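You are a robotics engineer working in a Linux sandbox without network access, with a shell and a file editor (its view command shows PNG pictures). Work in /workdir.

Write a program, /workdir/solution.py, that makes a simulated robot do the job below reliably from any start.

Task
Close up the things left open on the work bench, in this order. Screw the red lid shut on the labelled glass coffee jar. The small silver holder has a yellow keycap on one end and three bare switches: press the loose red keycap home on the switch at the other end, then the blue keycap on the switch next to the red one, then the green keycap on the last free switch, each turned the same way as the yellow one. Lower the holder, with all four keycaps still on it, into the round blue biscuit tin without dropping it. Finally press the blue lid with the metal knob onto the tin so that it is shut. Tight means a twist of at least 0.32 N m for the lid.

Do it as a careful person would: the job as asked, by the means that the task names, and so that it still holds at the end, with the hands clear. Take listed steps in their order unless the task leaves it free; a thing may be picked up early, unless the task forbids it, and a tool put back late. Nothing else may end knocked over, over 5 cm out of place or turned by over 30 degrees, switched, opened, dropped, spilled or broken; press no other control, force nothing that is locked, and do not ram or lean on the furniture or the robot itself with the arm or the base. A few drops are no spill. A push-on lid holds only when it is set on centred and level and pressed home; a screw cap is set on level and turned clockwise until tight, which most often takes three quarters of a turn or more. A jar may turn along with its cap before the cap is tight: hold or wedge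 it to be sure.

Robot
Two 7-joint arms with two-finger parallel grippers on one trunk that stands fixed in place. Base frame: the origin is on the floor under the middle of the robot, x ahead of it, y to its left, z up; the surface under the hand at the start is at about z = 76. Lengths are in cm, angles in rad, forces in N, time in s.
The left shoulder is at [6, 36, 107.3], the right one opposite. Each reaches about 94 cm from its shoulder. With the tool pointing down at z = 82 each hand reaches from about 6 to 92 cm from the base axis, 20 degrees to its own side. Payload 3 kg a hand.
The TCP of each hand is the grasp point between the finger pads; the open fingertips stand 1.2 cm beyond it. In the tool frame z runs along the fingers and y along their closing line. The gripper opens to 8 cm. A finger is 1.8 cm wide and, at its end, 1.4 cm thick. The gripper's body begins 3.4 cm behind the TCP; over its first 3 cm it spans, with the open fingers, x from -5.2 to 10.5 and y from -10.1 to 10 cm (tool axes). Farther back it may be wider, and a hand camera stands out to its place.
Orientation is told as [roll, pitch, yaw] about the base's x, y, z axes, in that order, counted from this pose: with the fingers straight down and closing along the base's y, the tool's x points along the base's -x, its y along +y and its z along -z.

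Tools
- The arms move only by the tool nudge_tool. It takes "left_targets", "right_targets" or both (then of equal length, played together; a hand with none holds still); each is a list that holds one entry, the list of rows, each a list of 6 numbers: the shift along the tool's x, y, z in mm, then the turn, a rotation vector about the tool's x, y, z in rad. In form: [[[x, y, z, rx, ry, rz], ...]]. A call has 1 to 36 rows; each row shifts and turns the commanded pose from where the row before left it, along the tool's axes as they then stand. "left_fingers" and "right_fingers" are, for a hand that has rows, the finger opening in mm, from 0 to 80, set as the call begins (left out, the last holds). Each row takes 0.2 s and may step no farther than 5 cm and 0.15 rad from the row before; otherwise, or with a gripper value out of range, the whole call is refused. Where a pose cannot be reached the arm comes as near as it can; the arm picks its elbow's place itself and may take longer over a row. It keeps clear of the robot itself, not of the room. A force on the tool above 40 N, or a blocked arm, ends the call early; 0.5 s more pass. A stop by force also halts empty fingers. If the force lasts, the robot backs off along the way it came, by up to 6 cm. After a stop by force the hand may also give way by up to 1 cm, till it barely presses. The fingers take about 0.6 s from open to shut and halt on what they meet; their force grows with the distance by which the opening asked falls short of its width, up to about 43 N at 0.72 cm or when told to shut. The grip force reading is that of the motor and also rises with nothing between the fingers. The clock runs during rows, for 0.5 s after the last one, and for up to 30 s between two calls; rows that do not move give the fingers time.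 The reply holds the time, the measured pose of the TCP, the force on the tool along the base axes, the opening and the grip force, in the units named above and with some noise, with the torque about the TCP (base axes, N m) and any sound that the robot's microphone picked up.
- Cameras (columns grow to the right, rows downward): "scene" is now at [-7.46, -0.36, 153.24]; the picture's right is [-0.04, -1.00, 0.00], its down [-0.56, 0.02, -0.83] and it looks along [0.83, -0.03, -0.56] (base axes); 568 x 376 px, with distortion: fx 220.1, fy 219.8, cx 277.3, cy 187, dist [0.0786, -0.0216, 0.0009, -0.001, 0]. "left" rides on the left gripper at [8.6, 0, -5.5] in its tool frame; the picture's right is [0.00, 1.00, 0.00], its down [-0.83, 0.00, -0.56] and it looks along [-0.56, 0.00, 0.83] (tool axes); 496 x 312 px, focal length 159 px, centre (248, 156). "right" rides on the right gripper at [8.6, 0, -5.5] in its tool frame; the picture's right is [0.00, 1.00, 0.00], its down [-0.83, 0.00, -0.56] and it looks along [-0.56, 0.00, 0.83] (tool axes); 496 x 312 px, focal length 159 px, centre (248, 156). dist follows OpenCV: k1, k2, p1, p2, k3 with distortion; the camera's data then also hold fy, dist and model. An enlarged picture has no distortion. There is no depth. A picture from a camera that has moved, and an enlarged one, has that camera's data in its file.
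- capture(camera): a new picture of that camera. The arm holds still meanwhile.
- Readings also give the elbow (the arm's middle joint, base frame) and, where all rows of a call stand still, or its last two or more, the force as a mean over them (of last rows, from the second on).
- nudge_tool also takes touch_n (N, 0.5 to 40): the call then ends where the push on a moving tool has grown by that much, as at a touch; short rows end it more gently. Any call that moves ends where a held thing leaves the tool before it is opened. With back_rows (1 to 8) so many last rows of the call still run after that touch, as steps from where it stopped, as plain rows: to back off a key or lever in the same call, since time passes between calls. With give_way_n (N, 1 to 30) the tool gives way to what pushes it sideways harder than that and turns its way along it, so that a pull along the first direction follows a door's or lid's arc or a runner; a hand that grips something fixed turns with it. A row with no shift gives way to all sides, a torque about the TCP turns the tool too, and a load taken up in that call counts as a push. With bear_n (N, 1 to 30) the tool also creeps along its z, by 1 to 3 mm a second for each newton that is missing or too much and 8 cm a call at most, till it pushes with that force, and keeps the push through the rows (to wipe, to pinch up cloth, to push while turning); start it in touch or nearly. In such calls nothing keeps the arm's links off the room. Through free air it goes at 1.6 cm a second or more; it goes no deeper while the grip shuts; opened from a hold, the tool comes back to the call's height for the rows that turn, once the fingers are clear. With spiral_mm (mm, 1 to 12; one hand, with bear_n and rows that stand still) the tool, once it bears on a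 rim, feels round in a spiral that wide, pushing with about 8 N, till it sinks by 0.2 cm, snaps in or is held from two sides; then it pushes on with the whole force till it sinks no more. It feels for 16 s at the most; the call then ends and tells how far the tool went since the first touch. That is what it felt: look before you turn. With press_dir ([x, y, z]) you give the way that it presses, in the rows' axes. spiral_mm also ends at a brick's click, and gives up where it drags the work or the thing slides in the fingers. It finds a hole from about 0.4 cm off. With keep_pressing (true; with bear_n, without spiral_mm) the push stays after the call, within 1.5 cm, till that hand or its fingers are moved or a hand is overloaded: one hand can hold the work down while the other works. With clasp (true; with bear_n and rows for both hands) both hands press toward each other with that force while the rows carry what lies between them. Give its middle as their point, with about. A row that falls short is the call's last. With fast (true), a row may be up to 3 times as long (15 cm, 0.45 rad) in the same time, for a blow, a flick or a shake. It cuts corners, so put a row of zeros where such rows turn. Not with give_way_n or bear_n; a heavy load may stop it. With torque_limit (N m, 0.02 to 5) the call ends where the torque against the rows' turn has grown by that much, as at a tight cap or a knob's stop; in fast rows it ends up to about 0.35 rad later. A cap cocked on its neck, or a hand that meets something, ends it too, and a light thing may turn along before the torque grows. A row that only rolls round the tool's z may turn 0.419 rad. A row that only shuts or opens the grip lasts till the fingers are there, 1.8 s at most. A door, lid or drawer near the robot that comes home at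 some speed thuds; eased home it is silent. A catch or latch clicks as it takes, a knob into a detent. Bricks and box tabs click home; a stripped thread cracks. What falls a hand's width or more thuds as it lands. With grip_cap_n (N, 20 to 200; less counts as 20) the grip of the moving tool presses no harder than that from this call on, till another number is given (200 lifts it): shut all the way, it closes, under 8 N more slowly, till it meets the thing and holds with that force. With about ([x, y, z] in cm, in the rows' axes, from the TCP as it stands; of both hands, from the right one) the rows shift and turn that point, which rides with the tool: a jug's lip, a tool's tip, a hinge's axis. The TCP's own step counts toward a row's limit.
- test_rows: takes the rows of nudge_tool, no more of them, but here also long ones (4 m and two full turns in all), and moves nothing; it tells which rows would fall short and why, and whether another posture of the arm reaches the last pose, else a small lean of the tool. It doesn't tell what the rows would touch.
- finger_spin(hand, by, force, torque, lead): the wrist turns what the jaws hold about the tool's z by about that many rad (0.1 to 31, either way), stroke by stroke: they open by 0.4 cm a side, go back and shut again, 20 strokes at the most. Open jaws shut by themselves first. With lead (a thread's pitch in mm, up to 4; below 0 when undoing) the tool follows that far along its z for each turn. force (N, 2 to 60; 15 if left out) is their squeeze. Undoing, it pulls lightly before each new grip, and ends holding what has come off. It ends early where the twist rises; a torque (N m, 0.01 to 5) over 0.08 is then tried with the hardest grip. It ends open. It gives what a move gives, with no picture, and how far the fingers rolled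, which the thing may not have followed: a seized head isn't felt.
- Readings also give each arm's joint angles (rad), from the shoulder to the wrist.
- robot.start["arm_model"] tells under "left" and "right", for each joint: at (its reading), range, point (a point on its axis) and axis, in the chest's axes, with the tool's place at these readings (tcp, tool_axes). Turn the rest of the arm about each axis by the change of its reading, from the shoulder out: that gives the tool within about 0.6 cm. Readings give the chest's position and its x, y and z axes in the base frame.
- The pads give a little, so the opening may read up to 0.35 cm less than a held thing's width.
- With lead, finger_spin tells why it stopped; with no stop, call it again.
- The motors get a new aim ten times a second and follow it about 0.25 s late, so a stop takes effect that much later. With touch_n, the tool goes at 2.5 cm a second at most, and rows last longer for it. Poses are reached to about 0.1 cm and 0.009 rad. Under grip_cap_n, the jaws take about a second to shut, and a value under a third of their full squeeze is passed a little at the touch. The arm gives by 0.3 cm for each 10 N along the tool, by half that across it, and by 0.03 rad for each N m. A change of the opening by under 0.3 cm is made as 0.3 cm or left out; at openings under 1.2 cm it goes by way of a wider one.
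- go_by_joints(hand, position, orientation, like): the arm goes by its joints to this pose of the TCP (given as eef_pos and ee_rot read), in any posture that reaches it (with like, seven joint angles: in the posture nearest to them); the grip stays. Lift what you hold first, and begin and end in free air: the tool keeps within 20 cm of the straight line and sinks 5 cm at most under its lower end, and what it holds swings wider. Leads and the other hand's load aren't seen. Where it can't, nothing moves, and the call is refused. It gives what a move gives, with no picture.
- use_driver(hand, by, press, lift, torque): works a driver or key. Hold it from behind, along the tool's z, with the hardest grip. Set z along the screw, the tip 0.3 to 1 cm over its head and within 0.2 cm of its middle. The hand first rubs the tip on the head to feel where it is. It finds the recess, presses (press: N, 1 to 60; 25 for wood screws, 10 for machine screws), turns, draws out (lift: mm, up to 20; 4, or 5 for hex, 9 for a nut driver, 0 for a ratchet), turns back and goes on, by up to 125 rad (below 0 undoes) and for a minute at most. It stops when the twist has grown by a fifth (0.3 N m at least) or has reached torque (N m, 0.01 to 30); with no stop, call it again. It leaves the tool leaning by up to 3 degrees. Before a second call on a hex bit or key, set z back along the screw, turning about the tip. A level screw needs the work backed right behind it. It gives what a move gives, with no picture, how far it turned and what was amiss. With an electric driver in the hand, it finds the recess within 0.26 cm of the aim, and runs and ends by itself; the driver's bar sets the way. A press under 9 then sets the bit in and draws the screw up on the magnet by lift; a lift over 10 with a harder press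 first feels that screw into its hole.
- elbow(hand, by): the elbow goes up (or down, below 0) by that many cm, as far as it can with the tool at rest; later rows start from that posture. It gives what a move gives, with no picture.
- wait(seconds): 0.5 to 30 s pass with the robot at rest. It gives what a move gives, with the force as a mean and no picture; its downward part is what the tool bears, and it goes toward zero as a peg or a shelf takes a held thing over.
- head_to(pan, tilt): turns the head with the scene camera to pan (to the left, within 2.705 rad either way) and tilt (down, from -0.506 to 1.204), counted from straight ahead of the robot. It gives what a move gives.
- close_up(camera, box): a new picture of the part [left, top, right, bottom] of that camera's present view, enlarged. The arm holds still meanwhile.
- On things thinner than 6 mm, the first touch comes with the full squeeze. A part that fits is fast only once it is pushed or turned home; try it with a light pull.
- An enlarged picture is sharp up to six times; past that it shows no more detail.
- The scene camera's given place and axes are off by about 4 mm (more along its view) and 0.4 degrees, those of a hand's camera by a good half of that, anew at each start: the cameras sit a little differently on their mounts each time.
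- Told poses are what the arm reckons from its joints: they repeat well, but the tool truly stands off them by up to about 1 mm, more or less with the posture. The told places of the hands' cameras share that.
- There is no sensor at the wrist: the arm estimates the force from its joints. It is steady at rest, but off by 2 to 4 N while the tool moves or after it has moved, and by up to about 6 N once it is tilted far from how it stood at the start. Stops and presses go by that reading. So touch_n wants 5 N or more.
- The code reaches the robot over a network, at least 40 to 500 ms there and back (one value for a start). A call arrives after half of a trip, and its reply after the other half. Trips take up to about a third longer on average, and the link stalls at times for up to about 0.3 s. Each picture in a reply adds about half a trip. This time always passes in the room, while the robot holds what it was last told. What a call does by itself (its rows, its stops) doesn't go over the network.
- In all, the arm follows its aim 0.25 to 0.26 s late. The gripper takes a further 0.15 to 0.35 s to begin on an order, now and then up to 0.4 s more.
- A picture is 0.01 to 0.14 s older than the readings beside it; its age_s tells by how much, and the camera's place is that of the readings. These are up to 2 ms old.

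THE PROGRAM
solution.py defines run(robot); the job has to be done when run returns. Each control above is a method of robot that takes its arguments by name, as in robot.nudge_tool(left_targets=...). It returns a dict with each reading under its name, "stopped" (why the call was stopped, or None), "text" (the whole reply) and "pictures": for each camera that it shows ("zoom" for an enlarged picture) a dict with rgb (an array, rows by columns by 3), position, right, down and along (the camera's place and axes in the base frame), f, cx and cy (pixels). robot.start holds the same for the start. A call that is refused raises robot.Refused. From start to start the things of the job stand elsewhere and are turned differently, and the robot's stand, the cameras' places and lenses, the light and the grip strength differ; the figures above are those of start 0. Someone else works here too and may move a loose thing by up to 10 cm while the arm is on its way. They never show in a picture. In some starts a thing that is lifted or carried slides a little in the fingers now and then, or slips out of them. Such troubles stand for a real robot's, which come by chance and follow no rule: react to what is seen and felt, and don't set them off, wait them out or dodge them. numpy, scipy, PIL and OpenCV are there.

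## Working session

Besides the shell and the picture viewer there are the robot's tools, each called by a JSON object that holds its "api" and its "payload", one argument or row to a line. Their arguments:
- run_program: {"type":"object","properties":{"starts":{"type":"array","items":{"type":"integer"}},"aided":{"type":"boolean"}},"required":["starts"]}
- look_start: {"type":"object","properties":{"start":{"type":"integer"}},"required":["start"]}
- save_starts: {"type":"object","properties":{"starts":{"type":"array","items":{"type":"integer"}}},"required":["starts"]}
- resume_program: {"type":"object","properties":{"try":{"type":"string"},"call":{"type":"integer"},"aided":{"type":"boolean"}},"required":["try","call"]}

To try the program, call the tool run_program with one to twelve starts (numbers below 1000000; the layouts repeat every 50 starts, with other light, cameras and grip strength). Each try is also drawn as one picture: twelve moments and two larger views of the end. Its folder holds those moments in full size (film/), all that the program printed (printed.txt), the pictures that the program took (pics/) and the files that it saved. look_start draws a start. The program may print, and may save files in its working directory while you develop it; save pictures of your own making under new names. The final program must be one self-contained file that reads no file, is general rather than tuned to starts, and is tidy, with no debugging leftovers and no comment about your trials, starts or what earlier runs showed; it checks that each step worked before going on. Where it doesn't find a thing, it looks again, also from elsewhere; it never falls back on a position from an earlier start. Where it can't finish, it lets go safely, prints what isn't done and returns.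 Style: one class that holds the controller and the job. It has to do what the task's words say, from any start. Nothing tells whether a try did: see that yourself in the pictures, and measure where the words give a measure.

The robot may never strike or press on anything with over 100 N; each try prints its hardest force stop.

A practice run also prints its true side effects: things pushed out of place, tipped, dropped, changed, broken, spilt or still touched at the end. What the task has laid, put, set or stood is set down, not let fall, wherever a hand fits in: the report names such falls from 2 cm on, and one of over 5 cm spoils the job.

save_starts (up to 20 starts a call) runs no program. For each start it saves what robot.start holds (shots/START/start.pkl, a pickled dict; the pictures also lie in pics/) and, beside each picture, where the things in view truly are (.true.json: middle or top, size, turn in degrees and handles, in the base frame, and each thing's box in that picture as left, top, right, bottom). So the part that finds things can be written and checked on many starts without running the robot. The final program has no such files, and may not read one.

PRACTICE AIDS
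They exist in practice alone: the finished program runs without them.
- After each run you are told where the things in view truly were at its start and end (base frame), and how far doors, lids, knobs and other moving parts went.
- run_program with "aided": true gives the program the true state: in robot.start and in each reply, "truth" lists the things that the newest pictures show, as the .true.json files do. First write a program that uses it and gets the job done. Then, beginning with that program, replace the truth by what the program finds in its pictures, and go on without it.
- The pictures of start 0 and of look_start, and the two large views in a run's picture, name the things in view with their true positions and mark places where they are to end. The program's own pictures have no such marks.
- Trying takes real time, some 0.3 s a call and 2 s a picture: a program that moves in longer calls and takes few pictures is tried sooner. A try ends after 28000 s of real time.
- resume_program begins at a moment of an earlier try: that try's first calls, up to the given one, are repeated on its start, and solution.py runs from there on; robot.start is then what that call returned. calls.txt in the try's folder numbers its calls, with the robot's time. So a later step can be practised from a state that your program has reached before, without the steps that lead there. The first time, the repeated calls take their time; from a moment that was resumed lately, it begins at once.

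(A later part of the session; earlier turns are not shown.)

```bash
cd /workdir; cat parts/60_eyes.py; cat dev.py; cat sol_dev.py
```

```text
    # ------------------------------------------------------------- cameras

    def view(self, hand, picture, load=True):
        """The view in a picture just taken by a hand's camera; with load, what it holds is blanked."""
        view = corrected({'eye': np.array(picture['position']), 'axes': camera_axes(picture), 'f': picture['f'],
                          'centre': np.array([picture['cx'], picture['cy']]) - 0.5}, self.mount_error[hand])
        pose, half = self.measured(hand), self.gap(hand) / 2
        covers = [list(product([1.9], (-20, 20), (-3.9, -9)))]
        covers += [[(x, side * (half + out), z) for x in (-1, 1) for out, z in FINGER_PROFILE] for side in (-1, 1)]
        if load and self.held[hand]:
            name, grip, _ = self.held[hand]
            body = np.vstack([[shift, 0, 0] + ring(radius, z) for shift, radius, height in BULK[name]
                              for z in (-0.1, height + 0.2)])
            on_thing = pose_on(np.zeros(4), grip)
            covers.append((body - on_thing[:3]) @ tool_axes(on_thing))
        view['tone'] = np.log(cv2.GaussianBlur(picture['rgb'].astype(np.float32), (0, 0), 0.6) + 4) - self.cast[hand]
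        covered = np.zeros(view['tone'].shape[:2], np.uint8)
        for cover in covers:
            at = np.clip(pixels(view, pose[:3] + cover @ tool_axes(pose).T), -3e4, 3e4)
            cv2.fillConvexPoly(covered, cv2.convexHull(at.astype(np.int32)), 1)
        view['tone'][covered > 0] = np.nan
        return view

    def capture(self, hand):
        return self.view(hand, self.call('capture', camera=hand)['pictures'][hand])

    def zoom(self, hand, centre, radius, load=True):
        """An enlarged view of a ball of this centre and radius."""
        pose, lens = self.measured(hand), self.robot.start['pictures'][hand]
        offset, axes = self.mount[hand]
        x, y, z = axes.T @ (tool_axes(pose).T @ (centre - pose[:3]) - offset)
        height, width = lens['rgb'].shape[:2]
        half = np.array([width / height, 1]) * np.clip(radius * lens['f'] / max(z, 1), height / 12, height / 2)
        middle = np.array([lens['cx'], lens['cy']]) + lens['f'] * np.array([x, y]) / max(z, 1)
        middle = np.clip(middle, half, [width, height] - half)
        box = [int(round(value)) for value in (*(middle - half), *(middle + half))]
        return self.view(hand, self.call('close_up', camera=hand, box=box)['pictures']['zoom'], load)

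    def overview(self, hand):
        """Views of the bench from above, with the hand turned and shifted between them."""
        near, far = ((56, 17), (54, 40)) if hand == 'left' else ((58, -4), (56, -22))
        shift, views = 5 * (self.overviews > 0) * heading(2.4 * self.overviews), []
        for (x, y), height, turn in ((far, 30, 0), (far, 30, 2.7), (near, 24, 2.9),
                                     (near, 24, 1.45), (near, 24, 0), (near, 24, -1.45)):
            self.travel(hand, np.r_[shift + [x, y, TABLE + height], -SIDE[hand] * turn, 0, 0], rest=2)
            views.append(self.capture(hand))
        return views

    def low_views(self, hand):
        """Views from close over a free spot amid the work, the hand turning about its axis."""
        middle = np.mean([self.places[name][:2] for name in (*CAPS, 'holder', 'red lid')], axis=0)
        spots = sorted(product(range(-16, 17, 2), range(-24, 25, 2), (6, 9, 13, 21)),
                       key=lambda spot: np.hypot(spot[0], spot[1]) + 6 * spot[2])
        for x, y, height in spots:
            spot = np.r_[middle + [x, y], TABLE + height]
            poses = [np.r_[spot, self.azimuth(hand, spot) + SIDE[hand] * twist, 0, 0]
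                     for twist in np.linspace(TWIST[1] - 0.3, TWIST[0] + 0.3, 10)]
            if all(self.slack(hand, pose) > 0 and self.is_clear(hand, pose, 80) for pose in poses):
                for pose in poses[::3]:
                    self.travel(hand, pose, rest=3)
                    yield self.capture(hand)
                return

    def calibrate(self, hand, views):
        """Refine how a hand's camera sits and takes colours; gives the views thus corrected."""
        cast = colour_cast(views[:6])
        views = [{**view, 'tone': view['tone'] - cast} for view in views]
        error = mount_error(views)
        self.cast[hand] += cast
        self.mount_error[hand] += error
        return [corrected(view, error) for view in views]

    def survey(self):
        """Calibrate the hands' cameras and find everything that the job needs."""
        views = {hand: self.calibrate(hand, self.overview(hand)) for hand in HANDS}
        self.find_things([*views['left'], *views['right']])
        for hand in HANDS[::-1]:
            self.calibrate(hand, [*views[hand], *self.low_views(hand)])
        self.inspect('holder', self.read_legend)

    def look_around(self):
        self.find_things([view for hand in HANDS for view in self.overview(hand)])

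    def find_things(self, views):
        """Take the things' rough places, and the map of what else is on the bench, from views."""
        self.overviews += 1
        self.places, plane = {}, grid(MAP_X, MAP_Y, TABLE, FINE)
        bare = self.map_table(views)
        reach = np.min([np.linalg.norm((plane - self.shoulder[hand])[..., :2], axis=2) for hand in HANDS], axis=0)
        allowed = (self.map_value(self.table_edge, plane) > 0) & (reach < 90)
        found = {name: search(views, LOOKS[name], allowed) for name in ('jar', 'shut jar', 'red lid', 'tin', 'blue lid')}
        self.lid_on = self.lid_on or found['shut jar'][0] > max(found['red lid'][0], 0.45)
        self.places = {name: place for name, (_, place) in found.items()}
        shut_jar = self.places.pop('shut jar')
        if self.lid_on:
            self.places['jar'] = shut_jar
            del self.places['red lid']
        if not self.packed:
            holder = self.places['holder'] = search(views, LOOKS['holder'], allowed, np.arange(36) * PI / 18)[1]
            along, across = (abs((plane - holder[:3]) @ heading(holder[3] + turn)) for turn in (0, PI / 2))
            for cap in set(CAPS) - set(self.fitted):
                score, self.places[cap] = search(views, LOOKS[cap], allowed)
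                raised, place = search(views, LOOKS['raised ' + cap], (along < 6) & (across < 2.2))
                if raised > score:
                    self.places[cap] = place + [0, 0, SWITCH_TOP, 0]
        self.map_clutter(bare)
        self.look_into_jar(self.nearer_hand(self.places['jar']))

    def map_table(self, views):
        """Map how far each point is from the table's edge; gives where its wood lies bare."""
        plane = grid(MAP_X, MAP_Y, TABLE, CELL)
        seen = [blur(colour(sample(view, pixels(view, plane)), 'wood'), 0.8) for view in views]
        bare = np.sort(np.nan_to_num(seen), axis=0)[-2:].mean(axis=0) > 0.7
        cells = np.argwhere(large_parts(ndimage.binary_opening(bare, np.ones((5, 5))), 400)).astype(np.int32)
        table = cv2.fillConvexPoly(np.zeros(bare.shape, np.uint8), cv2.convexHull(cells[:, ::-1].copy()), 1)
        self.table_edge = CELL * ndimage.distance_transform_edt(table)
        return bare

    def map_clutter(self, bare):
        """Map how far each point is from the things that are not the job's."""
        plane, other = grid(MAP_X, MAP_Y, TABLE, CELL), (self.table_edge > 1.5) & ~bare
        for name, place in self.places.items():
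            for shift, radius, _ in BULK[name]:
                other &= np.linalg.norm((plane - place[:3] - shift * heading(place[3]))[..., :2], axis=2) > radius + 1
        other = ndimage.binary_opening(other, np.ones((3, 3)))
        other = ndimage.binary_fill_holes(ndimage.binary_closing(other, np.ones((7, 7))))
        self.clutter = CELL * ndimage.distance_transform_edt(~large_parts(other, 30)) - 0.4

    def outline(self, name):
        if name == 'jar' and self.lid_on:
            return OUTLINES['shut jar']
        if name == 'holder':
            return OUTLINES[name] + [(KEYCAP + [x, 0, CAP_SEAT], hue(cap))
                                     if cap in self.fitted or cap not in CAPS else (SWITCH_BODY + [x, 0, 0], 'dark')
                                     for cap, x in SWITCH.items()]
        return OUTLINES[name]

    def look(self, hand, name):
        """Measure the place of a thing that is near the hand and about where it is taken to be."""
        height, radius, least = SIGHT[name]
        view = self.zoom(hand, self.places[name][:3] + [0, 0, height], radius)
        if name in CAPS:
            self.make_out_keycap(view, name)
            return view
        quality, pose = locate(view, self.outline(name), self.places[name], (0, 0.1, -0.1) if name == 'holder' else None)
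        if name == 'holder':
            quality *= any(blob(view, hue(cap), placed(np.array([SWITCH[cap], 0, 2.6]), pose), 0.9)[0] > 0.3
                           for cap in ('yellow keycap', *self.fitted))
        if quality < least:
            raise Trouble(f'the {name} is not where it was')
        self.places[name] = pose[:4]
        return view

    def make_out_keycap(self, view, cap):
        """Find a keycap's place and whether it stands, lies on its side or top, or lies anyhow."""
        place = self.places[cap].copy()
        area, middle = blob(view, hue(cap), place[:3] + [0, 0, 0.55], 3.2)
        if not 1.2 < area < 7:
            raise Trouble(f'the {cap} is not where it was')
        place[:2], raised = middle[:2], place[2] > TABLE + 1
        for neighbour in set(SWITCH) - {cap} if raised else ():
            view['tone'][ndimage.binary_dilation(colour(view['tone'], hue(neighbour)) > 0.5, iterations=4)] = np.nan
        quality, pose = locate(view, OUTLINES[cap], place, (0, 0.4, -0.4, 0.8))
        scores = read_letter(view, cap, pose)
        if quality > SIGHT[cap][2] and scores.max() > 0.7:
            tilt, pose[3] = 0.0, wrap(pose[3] + scores.argmax() * PI / 2)
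        else:
            (quality, pose), tilt = max(((locate(view, [(toppled_keycap(tilt), hue(cap))], place, turns), tilt)
                                         for tilt, turns in ((PI, (0, 0.4, -0.4, 0.8)),
                                                             (ON_SIDE, tuple(np.arange(12) * PI / 6)))),
                                        key=lambda fit: fit[0][0])
            if quality < 0.68 or raised:
                tilt, pose = None, place
        if raised and (tilt is None or abs(np.sin(2 * (pose[3] - self.places['holder'][3]))) > 0.5):
            tilt, pose[3] = None, self.places['holder'][3]
        self.places[cap], self.tilt[cap] = pose[:4], tilt

    def read_legend(self, hand):
        """See which way the yellow keycap is turned on the holder."""
        holder = self.places['holder']
        pose = np.r_[holder[:3] + SWITCH['yellow keycap'] * heading(holder[3]) + [0, 0, CAP_SEAT], holder[3], 0, 0]
        scores = read_letter(self.zoom(hand, pose[:3] + [0, 0, 0.5], 2.0), 'yellow keycap', pose, leeway=0.6)
        if scores.max() < 0.6:
            raise Trouble('the yellow keycap cannot be read')
        self.legend_turn = scores.argmax() * PI / 2

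    def inspect(self, name, then=lambda hand: None):
        """Go over a thing to measure it, from another side if it cannot be made out."""
        place, (opening, _, _, hover) = self.places[name], HANDLING[name]
        options = []
        for hand, turn, more, pitch in product(HANDS, range(8), (0, 3, 7, 13), LEANS):
            pose = self.unwound(hand, pose_on(place, (0, SIGHT[name][0] + hover + more, turn * PI / 4, pitch)))
            if self.slack(hand, pose) > 0 and self.is_clear(hand, pose, opening):
                eye = pose[:3] + tool_axes(pose) @ self.mount[hand][0]
                hidden = self.clearance(np.linspace(place[:3] + [0, 0, 1], eye, 10), [name]) < 0.5
                cost = more + 20 * (hidden + abs(pitch)) + 2 * self.parked[hand] + 0.3 * abs(pose[3] - self.aim[hand][3])
                options.append((cost + 2 * abs(np.sin(turn * PI / 4 + PI / 2)) * (name == 'holder'), hand, pose))
        why = Trouble(f'the {name} is out of reach')
        for _, hand, pose in sorted(options, key=lambda option: option[0])[:3]:
            self.travel(hand, pose, fingers=opening, rest=2)
            try:
                self.look(hand, name)
                return then(hand)
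            except Trouble as trouble:
                why = trouble
        raise why

    def in_hand(self, hand, points, radius, free):
        """Fit the held thing's outline: the quality, its offset in the tool's axes, and its roll."""
        name, grip, _ = self.held[hand]
        pose = self.measured(hand)
        found = meant = np.r_[pose[:3] - [0, 0, grip[1]], pose[3], 0, 0]
        view = self.zoom(hand, meant[:3] + [0, 0, SIGHT[name][0]], radius, load=False)
        for reach in (0.25 * radius, 0.08 * radius):
            quality, found = fit_outline(view, [(points, hue(name))], found, free, reach)
        return quality, tool_axes(pose).T @ (found - meant)[:3], found[5]

    def lid_offset(self, hand):
        quality, offset, _ = self.in_hand(hand, RED_LID, 5.0, (0, 1, 2))
        return offset * [1, 0, 0] if quality > 0.6 else np.zeros(3)

    def keycap_in_hand(self, hand):
        """The fit's quality, how far the keycap has slid along the tool's x, and its roll."""
        points = KEYCAP + 0.054 * (KEYCAP[:, 2:] > 0.5) * heading(PI / 2 - self.held[hand][1][2])
        quality, offset, roll = self.in_hand(hand, points, 1.8, (0, 1, 2, 5))
        return quality, offset[0] + 0.5 * offset[2], roll     # most of the height seen is error along the sight line

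"""Development wrapper: logging, picture saving and truth (for the log only)."""
import pickle, builtins, traceback, time, sys
import numpy as np, cv2
import job
from job import *
np.set_printoptions(precision=2,suppress=True,linewidth=220)
def log(*a):
    with open('log.txt','a') as f: f.write(' '.join(str(x) for x in a)+'\n')
NAMES={'coffee jar':'jar','biscuit tin':'tin','keycap holder':'holder'}
def tname(t):
    n=t['name']
    if n=='lid': return 'red lid' if t['size'][0]<12 else 'blue lid'
    return NAMES.get(n,n)
def quiet(*a):
    log('PRINT',*a)
    if a[0]!='done:': builtins.print(*a)
job.print=quiet
def spy(name,fmt):
    f=getattr(job,name)
    def g(*a,**k):
        r=f(*a,**k); log('     ',name,fmt(r,*a)); return r
    setattr(job,name,g)
spy('locate',lambda r,*a:'Q %.2f %s'%r)
spy('read_letter',lambda r,*a:r)
spy('mount_error',lambda r,*a:r)
spy('search',lambda r,v,look,*a:str([k for k in LOOKS if LOOKS[k] is look])+' %.2f %s'%(r[0],r[1][[0,1,3]]))
spy('blob',lambda r,v,n,*a:'%s %.1f'%(n,r[0]))
class Logged(BenchJob):
    def __init__(s,robot):
        s.n=0; s.bias={h:np.zeros(3) for h in HANDS}; s.true={}; s.touched=set()
        super().__init__(robot); s.note(robot.start)
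    def note(s,r):
        for h in HANDS:
            if s.held[h]: s.touched.add(s.held[h][0])
        for t in r.get('truth',[]):
            if 'size' in t:
                n=tname(t); old=s.true.get(n); s.true[n]=t
                if old and (n in BULK or n=='cell tester') and n not in s.touched and not (n=='red lid' and s.lid_on) and n not in s.fitted:
                    if np.linalg.norm(np.subtract(old['centre'],t['centre']))>.8: log('DRIFT',n,old['centre'],old['yaw'],'->',t['centre'],t['yaw'],'tilt',t['tilt'])
                s.touched.discard(n)
    def call(s,name,**kw):
        try: r=super().call(name,**kw)
        except Exception as e: log('REFUSED',name,e); raise
        s.n+=1; s.note(r); st=s.state
        f=sys._getframe(1); chain=[]; tag=''
        while f and len(chain)<3:
            if f.f_code.co_name not in('follow','move','call','<lambda>','wrapped','attempt','run','<module>','capture','zoom','<listcomp>','<dictcomp>') and not f.f_code.co_filename.endswith('dev.py'):
                chain.append(f.f_code.co_name)
                if not tag: tag={'overview':'survey','low_views':'low','look':f.f_locals.get('name'),'in_hand':'held%s'%f.f_locals.get('name')}.get(chain[-1],chain[-1].replace('_',''))
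            f=f.f_back
        if name in('capture','close_up'):
            for k,p in r['pictures'].items():
                p=dict(p); p['camera']=h=kw['camera']; p['tag']=tag; p['truth']={tname(t):t for t in r.get('truth',[]) if 'size' in t}
                p['state']={k:v for k,v in st.items() if k not in('pictures','arm_model','text','truth')}
                p['places']={k:np.array(v) for k,v in s.places.items()}; p['held']=dict(s.held); p['fitted']=list(s.fitted); p['lid_on']=s.lid_on; p['chain']=chain
                p['cal']=(s.cast[h].copy(),s.mount_error[h].copy())
                ok,png=cv2.imencode('.png',p.pop('rgb')[...,::-1]); p['png']=png
                pickle.dump(p,open('p%03d_%s_%s_%s.pkl'%(s.n,kw['camera'],'z' if name=='close_up' else 'w',tag.replace(' ','')),'wb'))
            log('%3d'%s.n,name,kw['camera'],tag); return r
        h=kw.get('hand') or ('left' if 'left_targets' in kw else 'right')
        ex=[l[:110] for l in r['text'].split('\n') if l and not l.startswith(('stops so far','left_','right_','chest','head','clock','left joints','right joints'))]
        held=s.held[h] and s.true.get(s.held[h][0])
        log('%3d %5.1f'%(s.n,st['clock']),h[0],'<'.join(chain),s.measured(h),'F',st[h+'_contact_force'],'Tz',st[h+'_torque'][2],'g',st[h+'_finger_gap'],st[h+'_grasp_force'],
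            (held['centre'],held['tilt']) if held and 'truth' in r else '',ex or '')
        return r
    def attempt(s,step,tries):
        def wrapped():
            try: step()
            except Trouble as e: log('TROUBLE',e); raise
        return super().attempt(wrapped,min(tries,4))
    def err(s,name):
        t=s.true.get(name); p=s.places.get(name)
        if t and p is not None: return '%s %s yaw %.3f tilt %s'%(name,p[:2]-t['centre'][:2],wrap(p[3]-np.radians(t['yaw'])) if name in CAPS+('holder',) else 0,t['tilt'])
    def look(s,hand,name,*a,**k):
        try: return super().look(hand,name,*a,**k)
        finally:
            log('      ERR',hand,s.err(name),'seen',s.tilt[name],s.places[name][2],s.true.get(name,{}).get('foot_top_z'))
            if name in s.true and s.true[name]['tilt']<2:
                e=s.places[name][:2]-s.true[name]['centre'][:2]
                if np.linalg.norm(e)<.3: s.bias[hand]=(s.bias[hand]+np.r_[e,0])/2
    def find_things(s,views):
        try: super().find_things(views)
        finally:
            log('      FOUND',[s.err(n) for n in s.places]); pickle.dump((s.clutter,s.table_edge,s.places),open('map%03d.pkl'%s.n,'wb'))
    def in_hand(s,hand,*a):
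        r=super().in_hand(hand,*a); name,grip,_=s.held[hand]; pose=s.measured(hand); t=s.true.get(name)
        log('      INHAND',name,'q %.2f'%r[0],r[1],'roll %.3f'%r[2],t and ('true',tool_axes(pose).T@(np.array(t['centre'])+s.bias[hand]-pose[:3]),t['tilt']))
        return r
import sys; sys.path.insert(0,'/workdir')
import dev
def run(robot): dev.Logged(robot).run()
```

```bash
cd /workdir; cat parts/05_pictures.py; cat vs.sh data.py vw.py mp.py
```

```text
# A view is a dict: the camera's eye, axes, f and centre, and the picture's tone, which is the
# logarithm of its white-balanced colours, or NaN where the hand or its load is in the way.

GREY_OVER_WOOD = np.array([-0.15, 0.0, 0.28])
FINGER_PROFILE = ((-0.05, 1.3), (1.5, 1.3), (2.1, -1), (-0.05, -1.3), (3, -3.6), (0.3, -3.6))
FINE = 0.25     # the grid on which things are searched for


def block(length, width, *heights):
    return np.array(list(product((-length / 2, length / 2), (-width / 2, width / 2), heights)))


def drum(radius, *heights):
    return np.vstack([ring(radius, z, 48) for z in heights])


def patch(x, y):
    return np.array(list(product(np.arange(x[0], x[1] + 0.01, FINE), np.arange(y[0], y[1] + 0.01, FINE))))


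def disc(radius, hole=0.0):
    points = patch((-radius, radius), (-radius, radius))
    return points[abs(np.hypot(*points.T) - (radius + hole) / 2) <= (radius - hole) / 2]


def band(radius):
    return disc(radius + 0.3, radius - 0.3)


def hue(cap):
    return cap.split()[0]


KEYCAP = np.vstack([block(1.725, 1.725, 0, 0.05), block(1.24, 1.24, 1.01)])
RED_LID = np.vstack([drum(3.25, 0), drum(3.19, 2.49)])
SWITCH_BODY = block(1.135, 1.135, 1.65, 1.95)
# The convex parts whose outlines give a thing's place, each with its colour.
OUTLINES = {'red lid': [(RED_LID, 'red')],
            'jar': [(drum(3.11, 15.7), 'dark')],
            'shut jar': [(RED_LID + [0, 0, 14.07], 'red')],
            'tin': [(drum(9.87, 0, 8.41), '-wood')],
            'blue lid': [(drum(9.97, 0, 1.47), 'blue'),
                         (np.vstack([drum(0.99, 3.16), drum(0.86, 3.35)]), 'grey')],
            'holder': [(np.vstack([block(11.56, 4.09, 0), block(11.72, 4.08, 1.2, 1.6)]), '-wood')],
            **{cap: [(KEYCAP, hue(cap))] for cap in SWITCH}}
# How each thing is looked at: the height and the radius of the part shown, and the least quality of a fit.
SIGHT = {'red lid': (1.3, 5.0, 0.5), 'jar': (15.7, 5.0, 0.42), 'tin': (8.5, 12.0, 0.28),
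         'blue lid': (2.0, 11.0, 0.35), 'holder': (2.0, 7.5, 0.55), **{cap: (0.6, 2.2, 0.55) for cap in CAPS}}
# How each thing looks from above: (colour, height, where around its middle, weight).
LOOKS = {'red lid': [('red', 1.3, disc(3.0), 1), ('-red', 1.3, band(4.6), 4), ('wood', 0, band(4.8), 1)],
         'jar': [('coffee', 10.6, disc(3.4), 2), ('-coffee', 10.6, band(4.8), 2),
                 ('wood', 0, band(5.0), 2), ('dull', 1, disc(3.4), 0.7)],
         'shut jar': [('red', 15.4, disc(3.0), 2), ('-red', 15.4, band(4.6), 4)],
         'tin': [('grey', 8.5, disc(9), 2), ('-grey', 8.5, band(10.8), 2),
                 ('-wood', 0, disc(9.3, 7), 1), ('wood', 0, band(11.5), 0.5)],
         'blue lid': [('blue', 1.2, disc(9.5, 2.5), 2), ('-blue', 1.2, band(11.3), 2)],
         'holder': [('grey', 1.3, np.vstack([patch((-5.5, 5.5), y) for y in ((1.1, 1.6), (-1.6, -1.1))]), 1),
                    ('yellow', 2.5, disc(0.5) + [3.9, 0], 1),
                    ('wood', 0.8, np.vstack([side * patch(x, y) for side in (-1, 1) for x, y in
                                             (((-6, 6), (3.2, 3.5)), ((7.2, 7.5), (-2, 2)))]), 2)],
         **{cap: [(hue(cap), 0.5, disc(0.6), 1), ('-' + hue(cap), 0.5, band(1.7), 4), ('wood', 0, band(2.2), 1)]
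            for cap in CAPS},
         **{'raised ' + cap: [(hue(cap), 2.4, disc(0.6), 1), ('-' + hue(cap), 2.4, band(1.7), 4)] for cap in CAPS}}
# The strokes of the keycaps' letters, in mm from the middle of the cap, upright along its y.
LETTERS = {'red keycap': [(-3.1, 3.1), (-1.7, -1.9), (0, 3.1), (1.7, -1.9), (3.1, 3.1)],
           'blue keycap': [(-2.7, -2.6), (0, 3.9), (2.7, -2.6), (1.8, -0.5), (-1.8, -0.5)],
           'green keycap': [(2.1, 2.7), (1.4, 3.5), (0, 3.8), (-1.5, 3.5), (-2.2, 2.3), (-1.5, 1.2), (1.6, 0.2),
                            (2.3, -1), (1.6, -2.2), (0, -2.5), (-1.6, -2.2), (-2.4, -1.3)],
           'yellow keycap': [(-2.2, 3.6), (0.4, 3.6), (1.9, 2.8), (2.5, 0.5), (1.9, -1.8), (0.4, -2.6),
                             (-2.2, -2.6), (-2.2, 3.6)]}


def camera_axes(picture):
    return np.array([picture[key] for key in ('right', 'down', 'along')]).T


def pixels(view, points):
    local = (points - view['eye']) @ view['axes']
    return view['centre'] + view['f'] * local[..., :2] / np.maximum(local[..., 2:], 0.05)


def sample(view, at):
    return cv2.remap(view['tone'], at.astype(np.float32), None, cv2.INTER_LINEAR, borderValue=(np.nan,) * 4)


def grid(x, y, z, cell):
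    xs, ys = np.meshgrid(np.arange(*x, cell), np.arange(*y, cell), indexing='ij')
    return np.dstack([xs, ys, np.full(xs.shape, z)])


def blur(image, sigma):
    seen = np.isfinite(image)
    total = cv2.GaussianBlur(np.where(seen, image, 0).astype(np.float32), (0, 0), sigma)
    weight = cv2.GaussianBlur(seen.astype(np.float32), (0, 0), sigma)
    return np.where(seen, total / np.maximum(weight, 1e-6), np.nan)


def large_parts(mask, least):
    labels, _ = ndimage.label(mask)
    return mask & (np.bincount(labels.ravel())[labels] >= least)


def ramp(value, none, full):
    return np.clip((value - none) / (full - none), 0, 1)


def colour(tone, name):
    """How far each pixel has the named colour, from 0 to 1; a leading minus asks the opposite."""
    if name[0] == '-':
        return 1 - colour(tone, name[1:])
    r, g, b = np.moveaxis(tone, -1, 0)
    return {'wood': lambda: ramp(np.hypot(r - g + GREY_OVER_WOOD[0], b - g + GREY_OVER_WOOD[2]), 0.22, 0.1),
            'grey': lambda: ramp(np.hypot(r - g, b - g), 0.24, 0.1),
            'red': lambda: ramp(np.minimum(r - g, r + b - 2 * g), 0.0, 0.5),
            'green': lambda: ramp(g - np.maximum(r, b), 0.03, 0.35),
            'blue': lambda: ramp(np.minimum(b - g, b - r), 0.05, 0.3),
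            'yellow': lambda: ramp(np.minimum(r, g) - b, 0.4, 0.8),
            'dark': lambda: -(r + g + b) / 2.1,
            'dull': lambda: (np.maximum(colour(tone, '-wood'), ramp(g, -0.5, -1.0))
                             * ramp(np.hypot(r - g, b - g), 0.6, 0.4)),
            'coffee': lambda: (np.maximum(0.6 * colour(tone, 'grey'), ramp(g, -0.4, -0.9))
                               * ramp(np.hypot(r - g, b - g), 0.5, 0.35))}[name]()


def colour_cast(views):
    """The tone that grey has in these views, from the wood that fills most of them."""
    plane = grid((45, 85), (-30, 50), TABLE, 1)
    tones = np.vstack([sample(view, pixels(view, plane)).reshape(-1, 3) for view in views])
    tones = tones[np.isfinite(tones[:, 0])]
    chroma = tones - tones[:, 1:2]
    for spread in (np.inf, 0.2, 0.1, 0.1):
        usual = np.median(chroma, axis=0)
        close = np.linalg.norm(chroma - usual, axis=1) < spread
        tones, chroma = tones[close], chroma[close]
    return (np.median(tones, axis=0) + GREY_OVER_WOOD).astype(np.float32)


def corrected(view, error):
    """The view with its camera shifted (cm) and turned (twentieths of a rad) in its own axes."""
    turn = Rotation.from_rotvec(error[3:] / 20).as_matrix()
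    return {**view, 'eye': view['eye'] + view['axes'] @ error[:3], 'axes': view['axes'] @ turn}


def grain(view, plane, cell, sigma):
    """The wood's grain in a view, and how it changes with each of the camera's six errors."""
    tone, rays = sample(view, pixels(view, plane)), plane - view['eye']
    wood = (colour(tone, 'wood') > 0.5) & (np.linalg.norm(rays, axis=2) < -1.6 * rays[..., 2])
    wood = cv2.morphologyEx(wood.astype(np.uint8), cv2.MORPH_CLOSE, np.ones((3, 3)))
    light = np.where(cv2.erode(wood, np.ones((5, 5))), tone.mean(axis=2), np.nan)
    pattern = blur(light, sigma / cell) - blur(light, 3 * sigma / cell)
    pattern /= np.sqrt(blur(pattern ** 2, 2 / cell) + 1e-5)
    slope = np.dstack(np.gradient(pattern, cell))[::2, ::2]
    layers = [pattern[::2, ::2]]
    for step in 0.01 * np.eye(6):
        moved = corrected(view, step)
        turned = rays[::2, ::2] @ view['axes'] @ moved['axes'].T
        shift = moved['eye'] + turned * (TABLE - moved['eye'][2]) / turned[..., 2:] - plane[::2, ::2]
        layers.append((slope * shift[..., :2]).sum(axis=2) / 0.01)
    return np.dstack(layers).reshape(-1, 7)


def mount_error(views):
    """The correction of a hand's camera under which all its views agree on the wood's grain."""
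    plane, error, prior = grid((36, 96), (-45, 65), TABLE, 0.2), np.zeros(6), 300 * np.eye(6)
    for sigma in (0.7, 0.7, 0.7, 0.4, 0.4, 0.4, 0.2, 0.2, 0.2, 0.2):
        grains = [grain(corrected(view, error), plane, 0.2, sigma) for view in views]
        rows = [first - second for first, second in combinations(grains, 2)]
        rows = np.vstack([part[np.isfinite(part).all(axis=1)] for part in rows])
        weighted = (rows[:, 1:] / (1 + (rows[:, :1] / 0.7) ** 2)).T
        error += 1.3 * np.linalg.solve(weighted @ rows[:, 1:] + prior, weighted @ rows[:, 0] - prior @ error)
    return error


def colour_map(views, name, plane):
    """The sum and the weight of a colour on a level plane, over the views that look down on it."""
    total = weight = most = 0
    for view in views:
        rays = plane - view['eye']
        value = colour(sample(view, pixels(view, plane)), name)
        trust = np.isfinite(value) * ramp(rays[..., 2] ** 2 / (rays ** 2).sum(axis=2), 0.12, 0.37)
        total, weight = total + trust * np.nan_to_num(value), weight + trust
        most = np.fmax(most, np.where(trust > 0, value, 0))
    if name[0] == '-' or name == 'wood':
        total = (total + most * weight) / 2     # a background may be hidden in some views
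    return total.astype(np.float32), weight.astype(np.float32)


def search(views, look, allowed, yaws=(0.0,)):
    """The score and the place of the best match of a look among the allowed cells of the map."""
    maps = [colour_map(views, name, grid(MAP_X, MAP_Y, TABLE + height, FINE)) for name, height, _, _ in look]
    scores = np.repeat([allowed], len(yaws), axis=0).astype(np.float32)
    for score, yaw in zip(scores, yaws):
        for (total, weight), (_, _, points, power) in zip(maps, look):
            cells = np.round(points @ [heading(yaw)[:2], heading(yaw + PI / 2)[:2]] / FINE).astype(int)
            half = abs(cells).max()
            kernel = np.zeros((2 * half + 1,) * 2, np.float32)
            np.add.at(kernel, tuple((cells + half).T), 1 / len(cells))
            total, weight = (cv2.filter2D(layer, -1, kernel, borderType=cv2.BORDER_CONSTANT)
                             for layer in (total, weight))
            score *= np.maximum(0, total / np.maximum(weight, 0.3)) ** power
    turn, *cell = np.unravel_index(scores.argmax(), scores.shape)
    return scores.max(), np.r_[grid(MAP_X, MAP_Y, TABLE, FINE)[tuple(cell)], yaws[turn]]


def placed(points, pose):
    return pose[:3] + points @ Rotation.from_euler('ZXY', [pose[3], pose[5], pose[4]]).as_matrix().T


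def edge_points(view, points, name, reach, count=64):
    """Spots round a convex body's outline and where, within reach of each, its colour ends.

    Gives the spots as blends of the points, their outward normals (scaled to turn pixels into cm),
    the edges found, and how many spots were in sight.
    """
    at = pixels(view, points)
    order = ConvexHull(at).vertices
    order = np.r_[order, order[0]]
    length = np.r_[0, np.cumsum(np.linalg.norm(np.diff(at[order], axis=0), axis=1))]
    along = np.interp((np.arange(count) + 0.5) / count * length[-1], length, np.arange(len(order)))
    first, second, part = order[along.astype(int)], order[along.astype(int) + 1], along[:, None] % 1
    blend = np.eye(len(points))[first] * (1 - part) + np.eye(len(points))[second] * part
    normal = (at[second] - at[first]) @ [[0, -1], [1, 0]]
    normal /= np.linalg.norm(normal, axis=1, keepdims=True)
    scale = view['f'] / max((points.mean(axis=0) - view['eye']) @ view['axes'][:, 2], 1.0)
    width = np.ceil(reach * scale) + 3
    steps = np.arange(-width, width + 0.1, 0.5)
    start = pixels(view, blend @ points)
    profile = colour(sample(view, start[:, None] + steps[:, None] * normal[:, None]), name)
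    drop = -6.25 * ndimage.gaussian_filter1d(profile, 2.5, axis=1, order=1, mode='nearest', truncate=2.5)
    seen = np.isfinite(drop[:, len(steps) // 2])
    drop = np.nan_to_num(drop) * (1 - 0.3 * (steps / width) ** 2)
    edges = start + steps[drop.argmax(axis=1), None] * normal
    good = seen & (drop.max(axis=1) > 0.25)
    return blend[good], normal[good] / scale, edges[good], seen.sum()


def fit_outline(view, parts, start, free, reach):
    """Fit the free values of a body's pose to its outline.

    Gives the share of the outline in sight that then lies on an edge, and the pose.
    """
    pose, free = np.array(start, float), list(free)

    def misses(values):
        trial = pose.copy()
        trial[free] = values
        return [((pixels(view, blend @ placed(points, trial)) - edge) * normal).sum(axis=1)
                for (points, _), (blend, normal, edge, _) in zip(parts, edges)]

    for width in reach * np.array([1, 0.5, 0.25, 0.25]):
        edges = [edge_points(view, placed(points, pose), name, width) for points, name in parts]
        pose[free] = least_squares(lambda values: np.r_[(*misses(values), 0.02 * (values - pose[free]))],
                                   pose[free], loss='cauchy', f_scale=max(width / 4, 0.02), max_nfev=20).x
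    limit = max(0.05, 1.2 * np.linalg.norm(placed(parts[0][0], pose).mean(axis=0) - view['eye']) / view['f'])
    hits = sum((abs(miss) < limit).sum() for miss in misses(pose[free]))
    return hits / max(sum(seen for *_, seen in edges), 24 * len(parts)), pose


def locate(view, parts, place, turns=None):
    """The best (quality, pose) of a standing body near a place; with turns, its yaw is found too."""
    best, free = (0.0, np.r_[place, 0, 0]), (0, 1) if turns is None else (0, 1, 3)
    for shift, turn in product([np.zeros(3), *ring(0.7, 0, 6)], turns or [0]):
        fit = fit_outline(view, parts, np.r_[place[:3] + shift, place[3] + turn, 0, 0], free, 0.5)
        best = max(best, fit, key=lambda fit: fit[0])
        if best[0] > 0.8:
            break
    return fit_outline(view, parts, best[1], free, 0.25)


def toppled_keycap(tilt):
    """A keycap's corners when it is tipped about its y and lies on the table."""
    points = Rotation.from_euler('y', tilt).apply(KEYCAP)
    return points - [0, 0, points[:, 2].min()]


def blob(view, name, centre, radius):
    """The area and the middle of the largest patch of a colour on a level disc."""
    plane = grid((-radius, radius), (-radius, radius), 0, 0.1)
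    found = (colour(sample(view, pixels(view, plane + centre)), name) > 0.5) & (np.linalg.norm(plane, axis=2) < radius)
    labels, count = ndimage.label(found)
    if not count:
        return 0.0, centre
    largest = labels == 1 + np.bincount(labels.ravel())[1:].argmax()
    return 0.01 * largest.sum(), centre + plane[largest].mean(axis=0)


def read_letter(view, cap, pose, leeway=0.25):
    """How well a keycap's letter matches, for each quarter turn that the pose may be off by."""
    cell = 0.025
    strokes = np.zeros((37, 37), np.uint8)
    points = np.round(8 * (18 + 0.1 * np.array(LETTERS[cap])[:, ::-1] / cell)).astype(np.int32)
    cv2.polylines(strokes, [points], False, 255, 4, cv2.LINE_AA, 3)
    strokes = cv2.GaussianBlur(strokes.astype(np.float32), (0, 0), 1.0)
    top = grid((-0.6, 0.61), (-0.6, 0.61), 1.005, cell)
    shift = np.linalg.norm(top[18:-18, 18:-18, :2], axis=2)
    scores = []
    for turn in range(4):
        tone = sample(view, pixels(view, placed(top, pose + turn * PI / 2 * TURN)))
        white = np.nan_to_num(tone.min(axis=2) - tone.max(axis=2))
        scores.append((cv2.matchTemplate(white, strokes, cv2.TM_CCOEFF_NORMED) - (shift / leeway) ** 2).max())
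    return np.array(scores)


for d in /workdir/runs/$1*; do echo "== $d"; grep -h "${2:-TROUBLE\|REFUSED\|DRIFT\|ERR\|INHAND\|search\|FOUND\|locate Q\|letter\|mount_e\|passed its\|held thing left}" $d/log.txt | sed 's/  */ /g;s/array//g' | cut -c1-${3:-260} | uniq | head -${4:-90}; done
import pickle,glob,numpy as np,cv2
np.set_printoptions(precision=2,suppress=True,linewidth=200)
def load(f):
    p=pickle.load(open(f,'rb')); p['rgb']=cv2.imdecode(p['png'],1)[...,::-1].copy(); p['file']=f; return p
def files(pat): return sorted(glob.glob('/workdir/runs/'+pat))
def mont(ims,cols,scale=1,out='/tmp/m.png'):
    ims=[cv2.resize(np.ascontiguousarray(i if i.ndim==3 else np.dstack([i]*3)).astype(np.uint8),None,fx=scale,fy=scale,interpolation=cv2.INTER_AREA if scale<1 else cv2.INTER_CUBIC) for i in ims]
    h=max(i.shape[0] for i in ims); w=max(i.shape[1] for i in ims)
    W=np.zeros((h*((len(ims)+cols-1)//cols),w*cols,3),np.uint8)
    for k,i in enumerate(ims): W[h*(k//cols):h*(k//cols)+i.shape[0],w*(k%cols):w*(k%cols)+i.shape[1]]=i
    cv2.imwrite(out,W[...,::-1])
from data import *
import job
from job import *
class Fake(BenchJob):
    def __init__(s,p):
        h=p['camera']; s.state=p['state']; s.held=p['held']; s.cast={h:p['cal'][0]}; s.mount_error={h:p['cal'][1]}
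        s.shoulder={'left':np.array([6,36,107.3]),'right':np.array([6,-36,107.3])}; s.places=p['places']; s.fitted=p['fitted']; s.lid_on=p['lid_on']
def V(pat,load_=True):
    for f in files(pat):
        p=load(f); s=Fake(p); v=s.view(p['camera'],p,load_); v['p']=p; v['s']=s; v['pose']=s.measured(p['camera']); v['id']=f.split('/')[-2]+'/'+f.split('/')[-1][:4]
        yield v
def draw(v,parts,pose,scale=1):
    im=v['p']['rgb'].copy()
    for P,_ in parts: cv2.polylines(im,[cv2.convexHull((pixels(v,placed(P,pose))*8).astype(np.int32))],True,(255,255,255),1,cv2.LINE_AA,3)
    return im
import sys
from data import *
ims=[]
for f in files(sys.argv[1]+'*/map*.pkl')[:6]:
    c,e,P=pickle.load(open(f,'rb'))
    im=np.dstack([np.where(e>0,200,60)]*3); im[c<=0]=(200,0,0)
    im=im.astype(np.uint8)
    for n,p in P.items(): cv2.circle(im,(int((p[1]+60)*2),int((p[0]-25)*2)),2,(0,0,255),-1)
    ims.append(im[::-1,::-1])
mont(ims,3,1.5)
```

```bash
cd /workdir; grep -n "TROUBLE\|PRINT" runs/038_start163/log.txt | head -30; echo; awk '/PRINT done: fitting the red/{f=1} f' runs/038_start163/log.txt | sed 's/  */ /g' | cut -c1-230 | head -120
```

```text
80:PRINT done: finding the things
138:PRINT done: screwing the jar shut
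179:PRINT done: fitting the red keycap
225:PRINT done: fitting the blue keycap
417:PRINT done: fitting the green keycap
429:TROUBLE the holder is not where it was
430:PRINT trouble: the holder is not where it was
433:PRINT trouble: no clear way for the right hand
436:PRINT trouble: no clear way for the right hand
439:PRINT trouble: no clear way for the right hand
442:TROUBLE no clear way for the right hand
443:PRINT trouble: no clear way for the right hand
446:PRINT trouble: no clear way for the right hand
447:PRINT not done: lowering the holder into the tin
448:PRINT not done: shutting the tin
449:PRINT not done: standing the jar back

PRINT done: fitting the red keycap
131 330.4 l raise_elbow<travel<inspect [72.54 14.42 82.64 -2.41 0. 0. ] F [1.1, 0.0, 0.5] Tz 0.0 g 0.0 25.4 ['left hand out of reach, approached as far as the arm can: row 1']
132 334.1 l travel<inspect<fit_keycap [60.92 20.29 81.11 -2.35 0. -0. ] F [1.5, 0.7, 0.1] Tz -0.01 g 2.8 0.0 
133 close_up left blue keycap
 blob blue 3.8
 locate Q 0.95 [61.02 19.95 76. 0. 0. 0. ]
 read_letter [0.97 0.46 0.21 0.48]
 ERR left None seen 0.0 76.0 None
134 340.1 l travel<fetch<fit_keycap [60.97 20.01 81.74 0. 0. -0. ] F [0.8, 0.1, 1.5] Tz 0.01 g 2.8 0.0 
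135 close_up left blue keycap
 blob blue 3.5
 locate Q 0.95 [61.01 19.92 76. -0. 0. 0. ]
 read_letter [0.96 0.49 0.23 0.47]
 ERR left None seen 0.0 76.0 None
136 341.6 l take<fetch<fit_keycap [60.98 20.01 81.74 0. 0. -0. ] F [0.8, 0.1, 1.5] Tz 0.01 g 2.8 0.1 
137 344.5 l lower<take<fetch [61.02 19.97 77.53 0. 0. -0. ] F [-0.5, 0.2, 0.2] Tz -0.08 g 2.8 0.0 
138 345.9 l set_fingers<pinch_keycap<take [61.02 19.97 77.55 0. 0. -0. ] F [-0.4, 0.2, 0.0] Tz -0.07 g 2.0 0.0 
139 348.2 l pinch_keycap<take<fetch [61.04 19.93 77.22 0. 0. 0. ] F [-2.2, 1.1, 7.4] Tz -0.02 g 2.0 0.3 
140 349.5 l pinch_keycap<take<fetch [61.04 19.94 77.22 -0. 0. -0. ] F [-0.5, 0.7, 3.4] Tz 0.01 g 2.0 0.1 
141 351.1 l set_fingers<pinch_keycap<take [61.04 19.94 77.22 -0. 0. -0. ] F [0.4, 0.4, 0.8] Tz -0.02 g 1.65 8.6 
142 352.9 l pinch_keycap<take<fetch [61.02 19.96 77.69 0. 0. -0. ] F [0.9, 0.5, 0.3] Tz -0.01 g 1.65 8.0 
143 close_up left heldblue keycap
 INHAND blue keycap q 0.97 [ 0.03 -0.07 -0.12] roll 0.103 None
144 360.6 l travel<hover_over_switch<put_on_switch [70.58 12.72 80.71 -2.41 0. -0. ] F [1.0, 0.1, 0.3] Tz 0.08 g 1.65 8.9 
145 close_up left holder
 locate Q 0.73 [69.71 11.77 76. 3.86 0. 0. ]
 blob yellow 1.2
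 ERR left None seen 0.0 76.0 None
146 close_up left heldblue keycap
 INHAND blue keycap q 0.97 [ 0.03 0.09 -0.12] roll 0.106 None
147 363.8 l put_on_switch<fit_keycap<_run_code [70.64 12.64 79.77 -2.42 0. -0. ] F [0.6, 1.1, 1.4] Tz 0.04 g 1.65 8.6 
148 364.9 l settle<put_on_switch<fit_keycap [70.64 12.64 79.78 -2.42 0. -0. ] F [0.7, 1.1, 1.5] Tz 0.04 g 1.65 9.1 
149 365.9 l settle<put_on_switch<fit_keycap [70.64 12.64 79.77 -2.42 0. -0. ] F [0.7, 1.0, 1.4] Tz 0.04 g 1.65 8.4 
150 366.9 l settle<put_on_switch<fit_keycap [70.62 12.57 79.79 -2.43 0. -0. ] F [0.3, 1.0, 1.5] Tz 0.0 g 1.65 9.2 
151 368.0 l settle<put_on_switch<fit_keycap [70.69 12.67 79.77 -2.42 -0. 0. ] F [-0.3, 0.7, 0.8] Tz 0.0 g 1.65 8.1 
152 369.1 l settle<put_on_switch<fit_keycap [70.73 12.54 79.82 -2.42 -0. 0. ] F [-0.2, 1.0, 0.9] Tz 0.03 g 1.65 8.4 
153 370.1 l settle<put_on_switch<fit_keycap [70.6 12.63 79.81 -2.42 -0. 0. ] F [0.2, 1.0, 1.1] Tz 0.0 g 1.65 9.1 
154 372.4 l put_on_switch<fit_keycap<_run_code [70.64 12.64 79.18 -2.42 0. -0. ] F [-0.8, 0.8, 4.3] Tz 0.0 g 1.65 8.5 
155 374.0 l set_fingers<put_on_switch<fit_keycap [70.65 12.64 78.98 -2.42 0. -0. ] F [-0.4, 0.0, 0.6] Tz -0.03 g 2.65 0.2 
156 375.2 l put_on_switch<fit_keycap<_run_code [70.64 12.63 80.93 -2.42 0. -0. ] F [0.0, -0.2, 0.5] Tz -0.08 g 2.65 0.1 
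157 377.5 l put_on_switch<fit_keycap<_run_code [70.65 12.62 80.95 -2.42 0. -0. ] F [0.0, -0.2, 0.6] Tz -0.08 g 0.0 25.2 
158 379.7 l put_on_switch<fit_keycap<_run_code [70.68 12.6 80.27 -2.42 0. -0. ] F [0.7, -0.4, 3.9] Tz -0.05 g 0.0 24.5 
159 381.6 l press<put_on_switch<fit_keycap [70.71 12.62 80.25 -2.42 0. -0. ] F [-0.9, -0.8, 8.8] Tz -0.05 g 0.0 25.0 
160 383.4 l press<put_on_switch<fit_keycap [70.72 12.58 80.12 -2.42 0. 0. ] F [-3.3, -0.2, 13.0] Tz -0.06 g 0.0 25.1 ['heard: snap']
161 385.1 l press<put_on_switch<fit_keycap [70.67 12.67 80.14 -2.42 0. -0. ] F [0.1, -0.1, 1.8] Tz -0.02 g 0.0 25.2 
162 386.5 l put_on_switch<fit_keycap<_run_code [70.63 12.73 82.66 -2.42 0. -0. ] F [-0.3, 0.8, 0.7] Tz -0.08 g 0.0 24.8 
PRINT done: fitting the blue keycap
163 391.1 l travel<inspect<fit_keycap [68.7 0.05 81.06 -1.57 0. 0. ] F [-0.2, 0.5, 0.4] Tz -0.05 g 2.8 0.1 
164 close_up left green keycap
 blob green 3.4
 locate Q 0.97 [69.03 -0.04 76. -0. 0. 0. ]
 read_letter [0.97 0.26 0.7 0.24]
 ERR left None seen 0.0 76.0 None
165 393.9 l travel<fetch<relocate [68.97 0.02 81.69 -1.57 0. 0. ] F [0.2, 0.9, 0.1] Tz 0.06 g 2.8 0.0 
166 close_up left green keycap
 blob green 3.3
 locate Q 0.88 [69.03 -0.02 76. 0. 0. 0. ]
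 read_letter [0.97 0.26 0.71 0.22]
 ERR left None seen 0.0 76.0 None
167 395.4 l take<fetch<relocate [68.97 0.02 81.7 -1.57 0. 0. ] F [0.1, 1.0, 0.1] Tz 0.06 g 2.8 0.0 
168 398.3 l lower<take<fetch [69.06 0.04 77.56 -1.57 0. 0. ] F [-0.4, 0.1, 1.2] Tz 0.03 g 2.8 0.1 
169 399.4 l settle<take<fetch [68.94 -0.09 77.51 -1.57 0. 0. ] F [-0.5, 0.5, 1.2] Tz -0.03 g 2.8 0.0 
170 400.4 l settle<take<fetch [69.02 -0.02 77.59 -1.57 -0. -0. ] F [-0.6, 0.4, 2.1] Tz 0.0 g 2.8 0.1 
171 402.0 l set_fingers<pinch_keycap<take [69.03 -0. 77.58 -1.57 0. -0. ] F [-0.6, 0.6, 1.7] Tz -0.01 g 2.0 0.1 
172 404.3 l pinch_keycap<take<fetch [69.06 -0.02 77.22 -1.57 -0. -0. ] F [-3.1, 1.8, 8.0] Tz 0.06 g 1.95 0.1 
173 405.6 l pinch_keycap<take<fetch [69.05 -0.02 77.22 -1.57 -0. -0. ] F [-0.4, 0.2, 2.5] Tz 0.05 g 2.0 0.0 
174 407.4 l set_fingers<pinch_keycap<take [69.08 -0.03 77.23 -1.57 -0. -0. ] F [-0.1, 0.2, 4.7] Tz 0.06 g 1.65 9.8 
175 409.2 l pinch_keycap<take<fetch [69.04 -0. 77.69 -1.57 -0. -0. ] F [-0.2, -0.2, 1.5] Tz 0.0 g 1.65 9.6 
176 close_up left heldgreen keycap
 INHAND green keycap q 1.00 [ 0.07 0.01 -0.21] roll -0.145 None
177 412.4 l travel<set_down<relocate [69.03 0.01 77.67 -0.78 -0. -0.01] F [0.1, -0.4, 0.9] Tz 0.05 g 1.65 9.9 
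178 413.8 l lower<set_down<relocate [69.06 -0.03 77.24 -0.79 -0. -0.01] F [0.1, -1.0, 0.8] Tz -0.01 g 1.65 9.8 
179 415.4 l set_fingers<open_hand<let_go [69.06 -0.03 77.24 -0.79 -0. -0.01] F [0.2, -1.0, 0.5] Tz -0.02 g 2.85 0.1 
180 417.3 l let_go<set_down<relocate [69.04 -0.02 81.28 -0.79 -0. -0.01] F [0.0, 0.2, 0.8] Tz 0.01 g 2.85 0.0 
181 close_up left green keycap
 blob green 3.3
 locate Q 0.84 [69.13 0.02 76. 0.78 0. 0. ]
 read_letter [0.96 0.26 0.69 0.22]
 ERR left None seen 0.0 76.0 None
182 419.7 l travel<inspect<fit_keycap [69.1 0.13 81.13 -0.79 -0. -0.01] F [0.2, 0.0, 0.6] Tz -0.03 g 2.85 0.0 
183 close_up left green keycap
 blob green 3.3
 locate Q 0.84 [69.14 -0.01 76. 0.78 0. 0. ]
 read_letter [0.96 0.26 0.7 0.21]
 ERR left None seen 0.0 76.0 None
184 423.8 l travel<fetch<fit_keycap [69.15 0.05 81.71 -2.01 -0. -0. ] F [-0.7, 0.4, 1.8] Tz 0.0 g 2.85 0.1 
185 close_up left green keycap
 blob green 3.4
 locate Q 0.98 [69.16 0.03 76. 0.78 0. 0. ]
 read_letter [0.96 0.26 0.67 0.23]
 ERR left None seen 0.0 76.0 None
186 425.4 l take<fetch<fit_keycap [69.15 0.05 81.7 -2.01 -0. -0. ] F [-0.5, 0.4, 1.8] Tz 0.0 g 2.85 0.0 
187 428.3 l lower<take<fetch [69.2 0.13 77.47 -2.01 -0. -0. ] F [0.9, 0.7, 1.0] Tz -0.08 g 2.85 0.0 
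188 429.3 l settle<take<fetch [69.12 -0. 77.62 -2.01 -0. -0. ] F [0.9, 0.7, 0.8] Tz -0.09 g 2.85 0.1 
189 430.4 l settle<take<fetch [69.12 0.01 77.6 -2.01 -0. -0. ] F [0.7, 0.7, 0.8] Tz -0.09 g 2.85 0.1 
190 432.0 l set_fingers<pinch_keycap<take [69.21 0.03 77.56 -2.01 -0. -0. ] F [1.0, 0.3, 0.8] Tz -0.02 g 1.95 0.0 
191 434.3 l pinch_keycap<take<fetch [69.26 0.02 77.22 -2.01 0. 0. ] F [0.5, 1.7, 6.8] Tz -0.01 g 1.95 1.0 
192 435.5 l pinch_keycap<take<fetch [69.21 0.04 77.22 -2.01 0. 0. ] F [1.9, 1.6, 4.0] Tz -0.03 g 1.95 0.2 
193 437.2 l set_fingers<pinch_keycap<take [69.21 0.03 77.22 -2.01 0. 0. ] F [0.5, 1.4, 4.3] Tz 0.01 g 1.65 9.9 
194 439.0 l pinch_keycap<take<fetch [69.11 0.03 77.73 -2.01 0. 0. ] F [1.2, 0.6, 0.5] Tz -0.06 g 1.65 10.1 
195 440.5 l lower<put_back<fetch [69.14 0.03 77.3 -2.01 0. 0. ] F [1.5, 0.8, 1.3] Tz 0.01 g 1.65 10.5 
196 442.1 l set_fingers<open_hand<let_go [69.15 0.03 77.32 -2.01 0. 0. ] F [1.6, 0.9, 1.4] Tz 0.01 g 2.85 0.0 
197 444.0 l let_go<put_back<fetch [69.16 0.05 81.35 -2.01 0. 0. ] F [1.0, 0.1, -0.2] Tz -0.11 g 2.85 0.1 
198 close_up left green keycap
 blob green 3.3
 locate Q 0.84 [69.12 0.03 76. -5.18 0. 0. ]
 read_letter [0.96 0.26 0.72 0.24]
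 ERR left None seen 0.0 76.0 None
199 446.4 l travel<fetch<fit_keycap [69.14 0.06 81.63 -2.04 0. 0. ] F [1.0, -0.3, -0.1] Tz -0.07 g 2.85 0.1 
200 close_up left green keycap
 blob green 3.3
 locate Q 0.83 [69.11 -0. 76. 1.1 0. 0. ]
 read_letter [0.96 0.26 0.72 0.23]
 ERR left None seen 0.0 76.0 None
201 448.0 l take<fetch<fit_keycap [69.14 0.06 81.64 -2.04 0. 0. ] F [0.9, -0.3, -0.2] Tz -0.08 g 2.85 0.0 
202 450.8 l lower<take<fetch [69.08 0.05 77.56 -2.04 0. 0. ] F [0.6, 0.3, 0.3] Tz -0.05 g 2.85 0.0 
203 451.9 l settle<take<fetch [69.09 -0.04 77.56 -2.04 0. 0. ] F [0.5, 0.6, 0.4] Tz -0.09 g 2.85 0.1 
204 453.5 l set_fingers<pinch_keycap<take [69.09 -0.04 77.57 -2.04 0. 0. ] F [0.5, 0.7, 0.5] Tz -0.1 g 1.95 0.0 
205 455.8 l pinch_keycap<take<fetch [69.22 -0.09 77.23 -2.04 0. 0. ] F [-1.1, 1.4, 6.4] Tz -0.07 g 1.98 1.5 
206 457.0 l pinch_keycap<take<fetch [69.19 -0.07 77.23 -2.04 0. 0. ] F [0.9, -1.8, 2.9] Tz -0.03 g 1.93 0.0 
```

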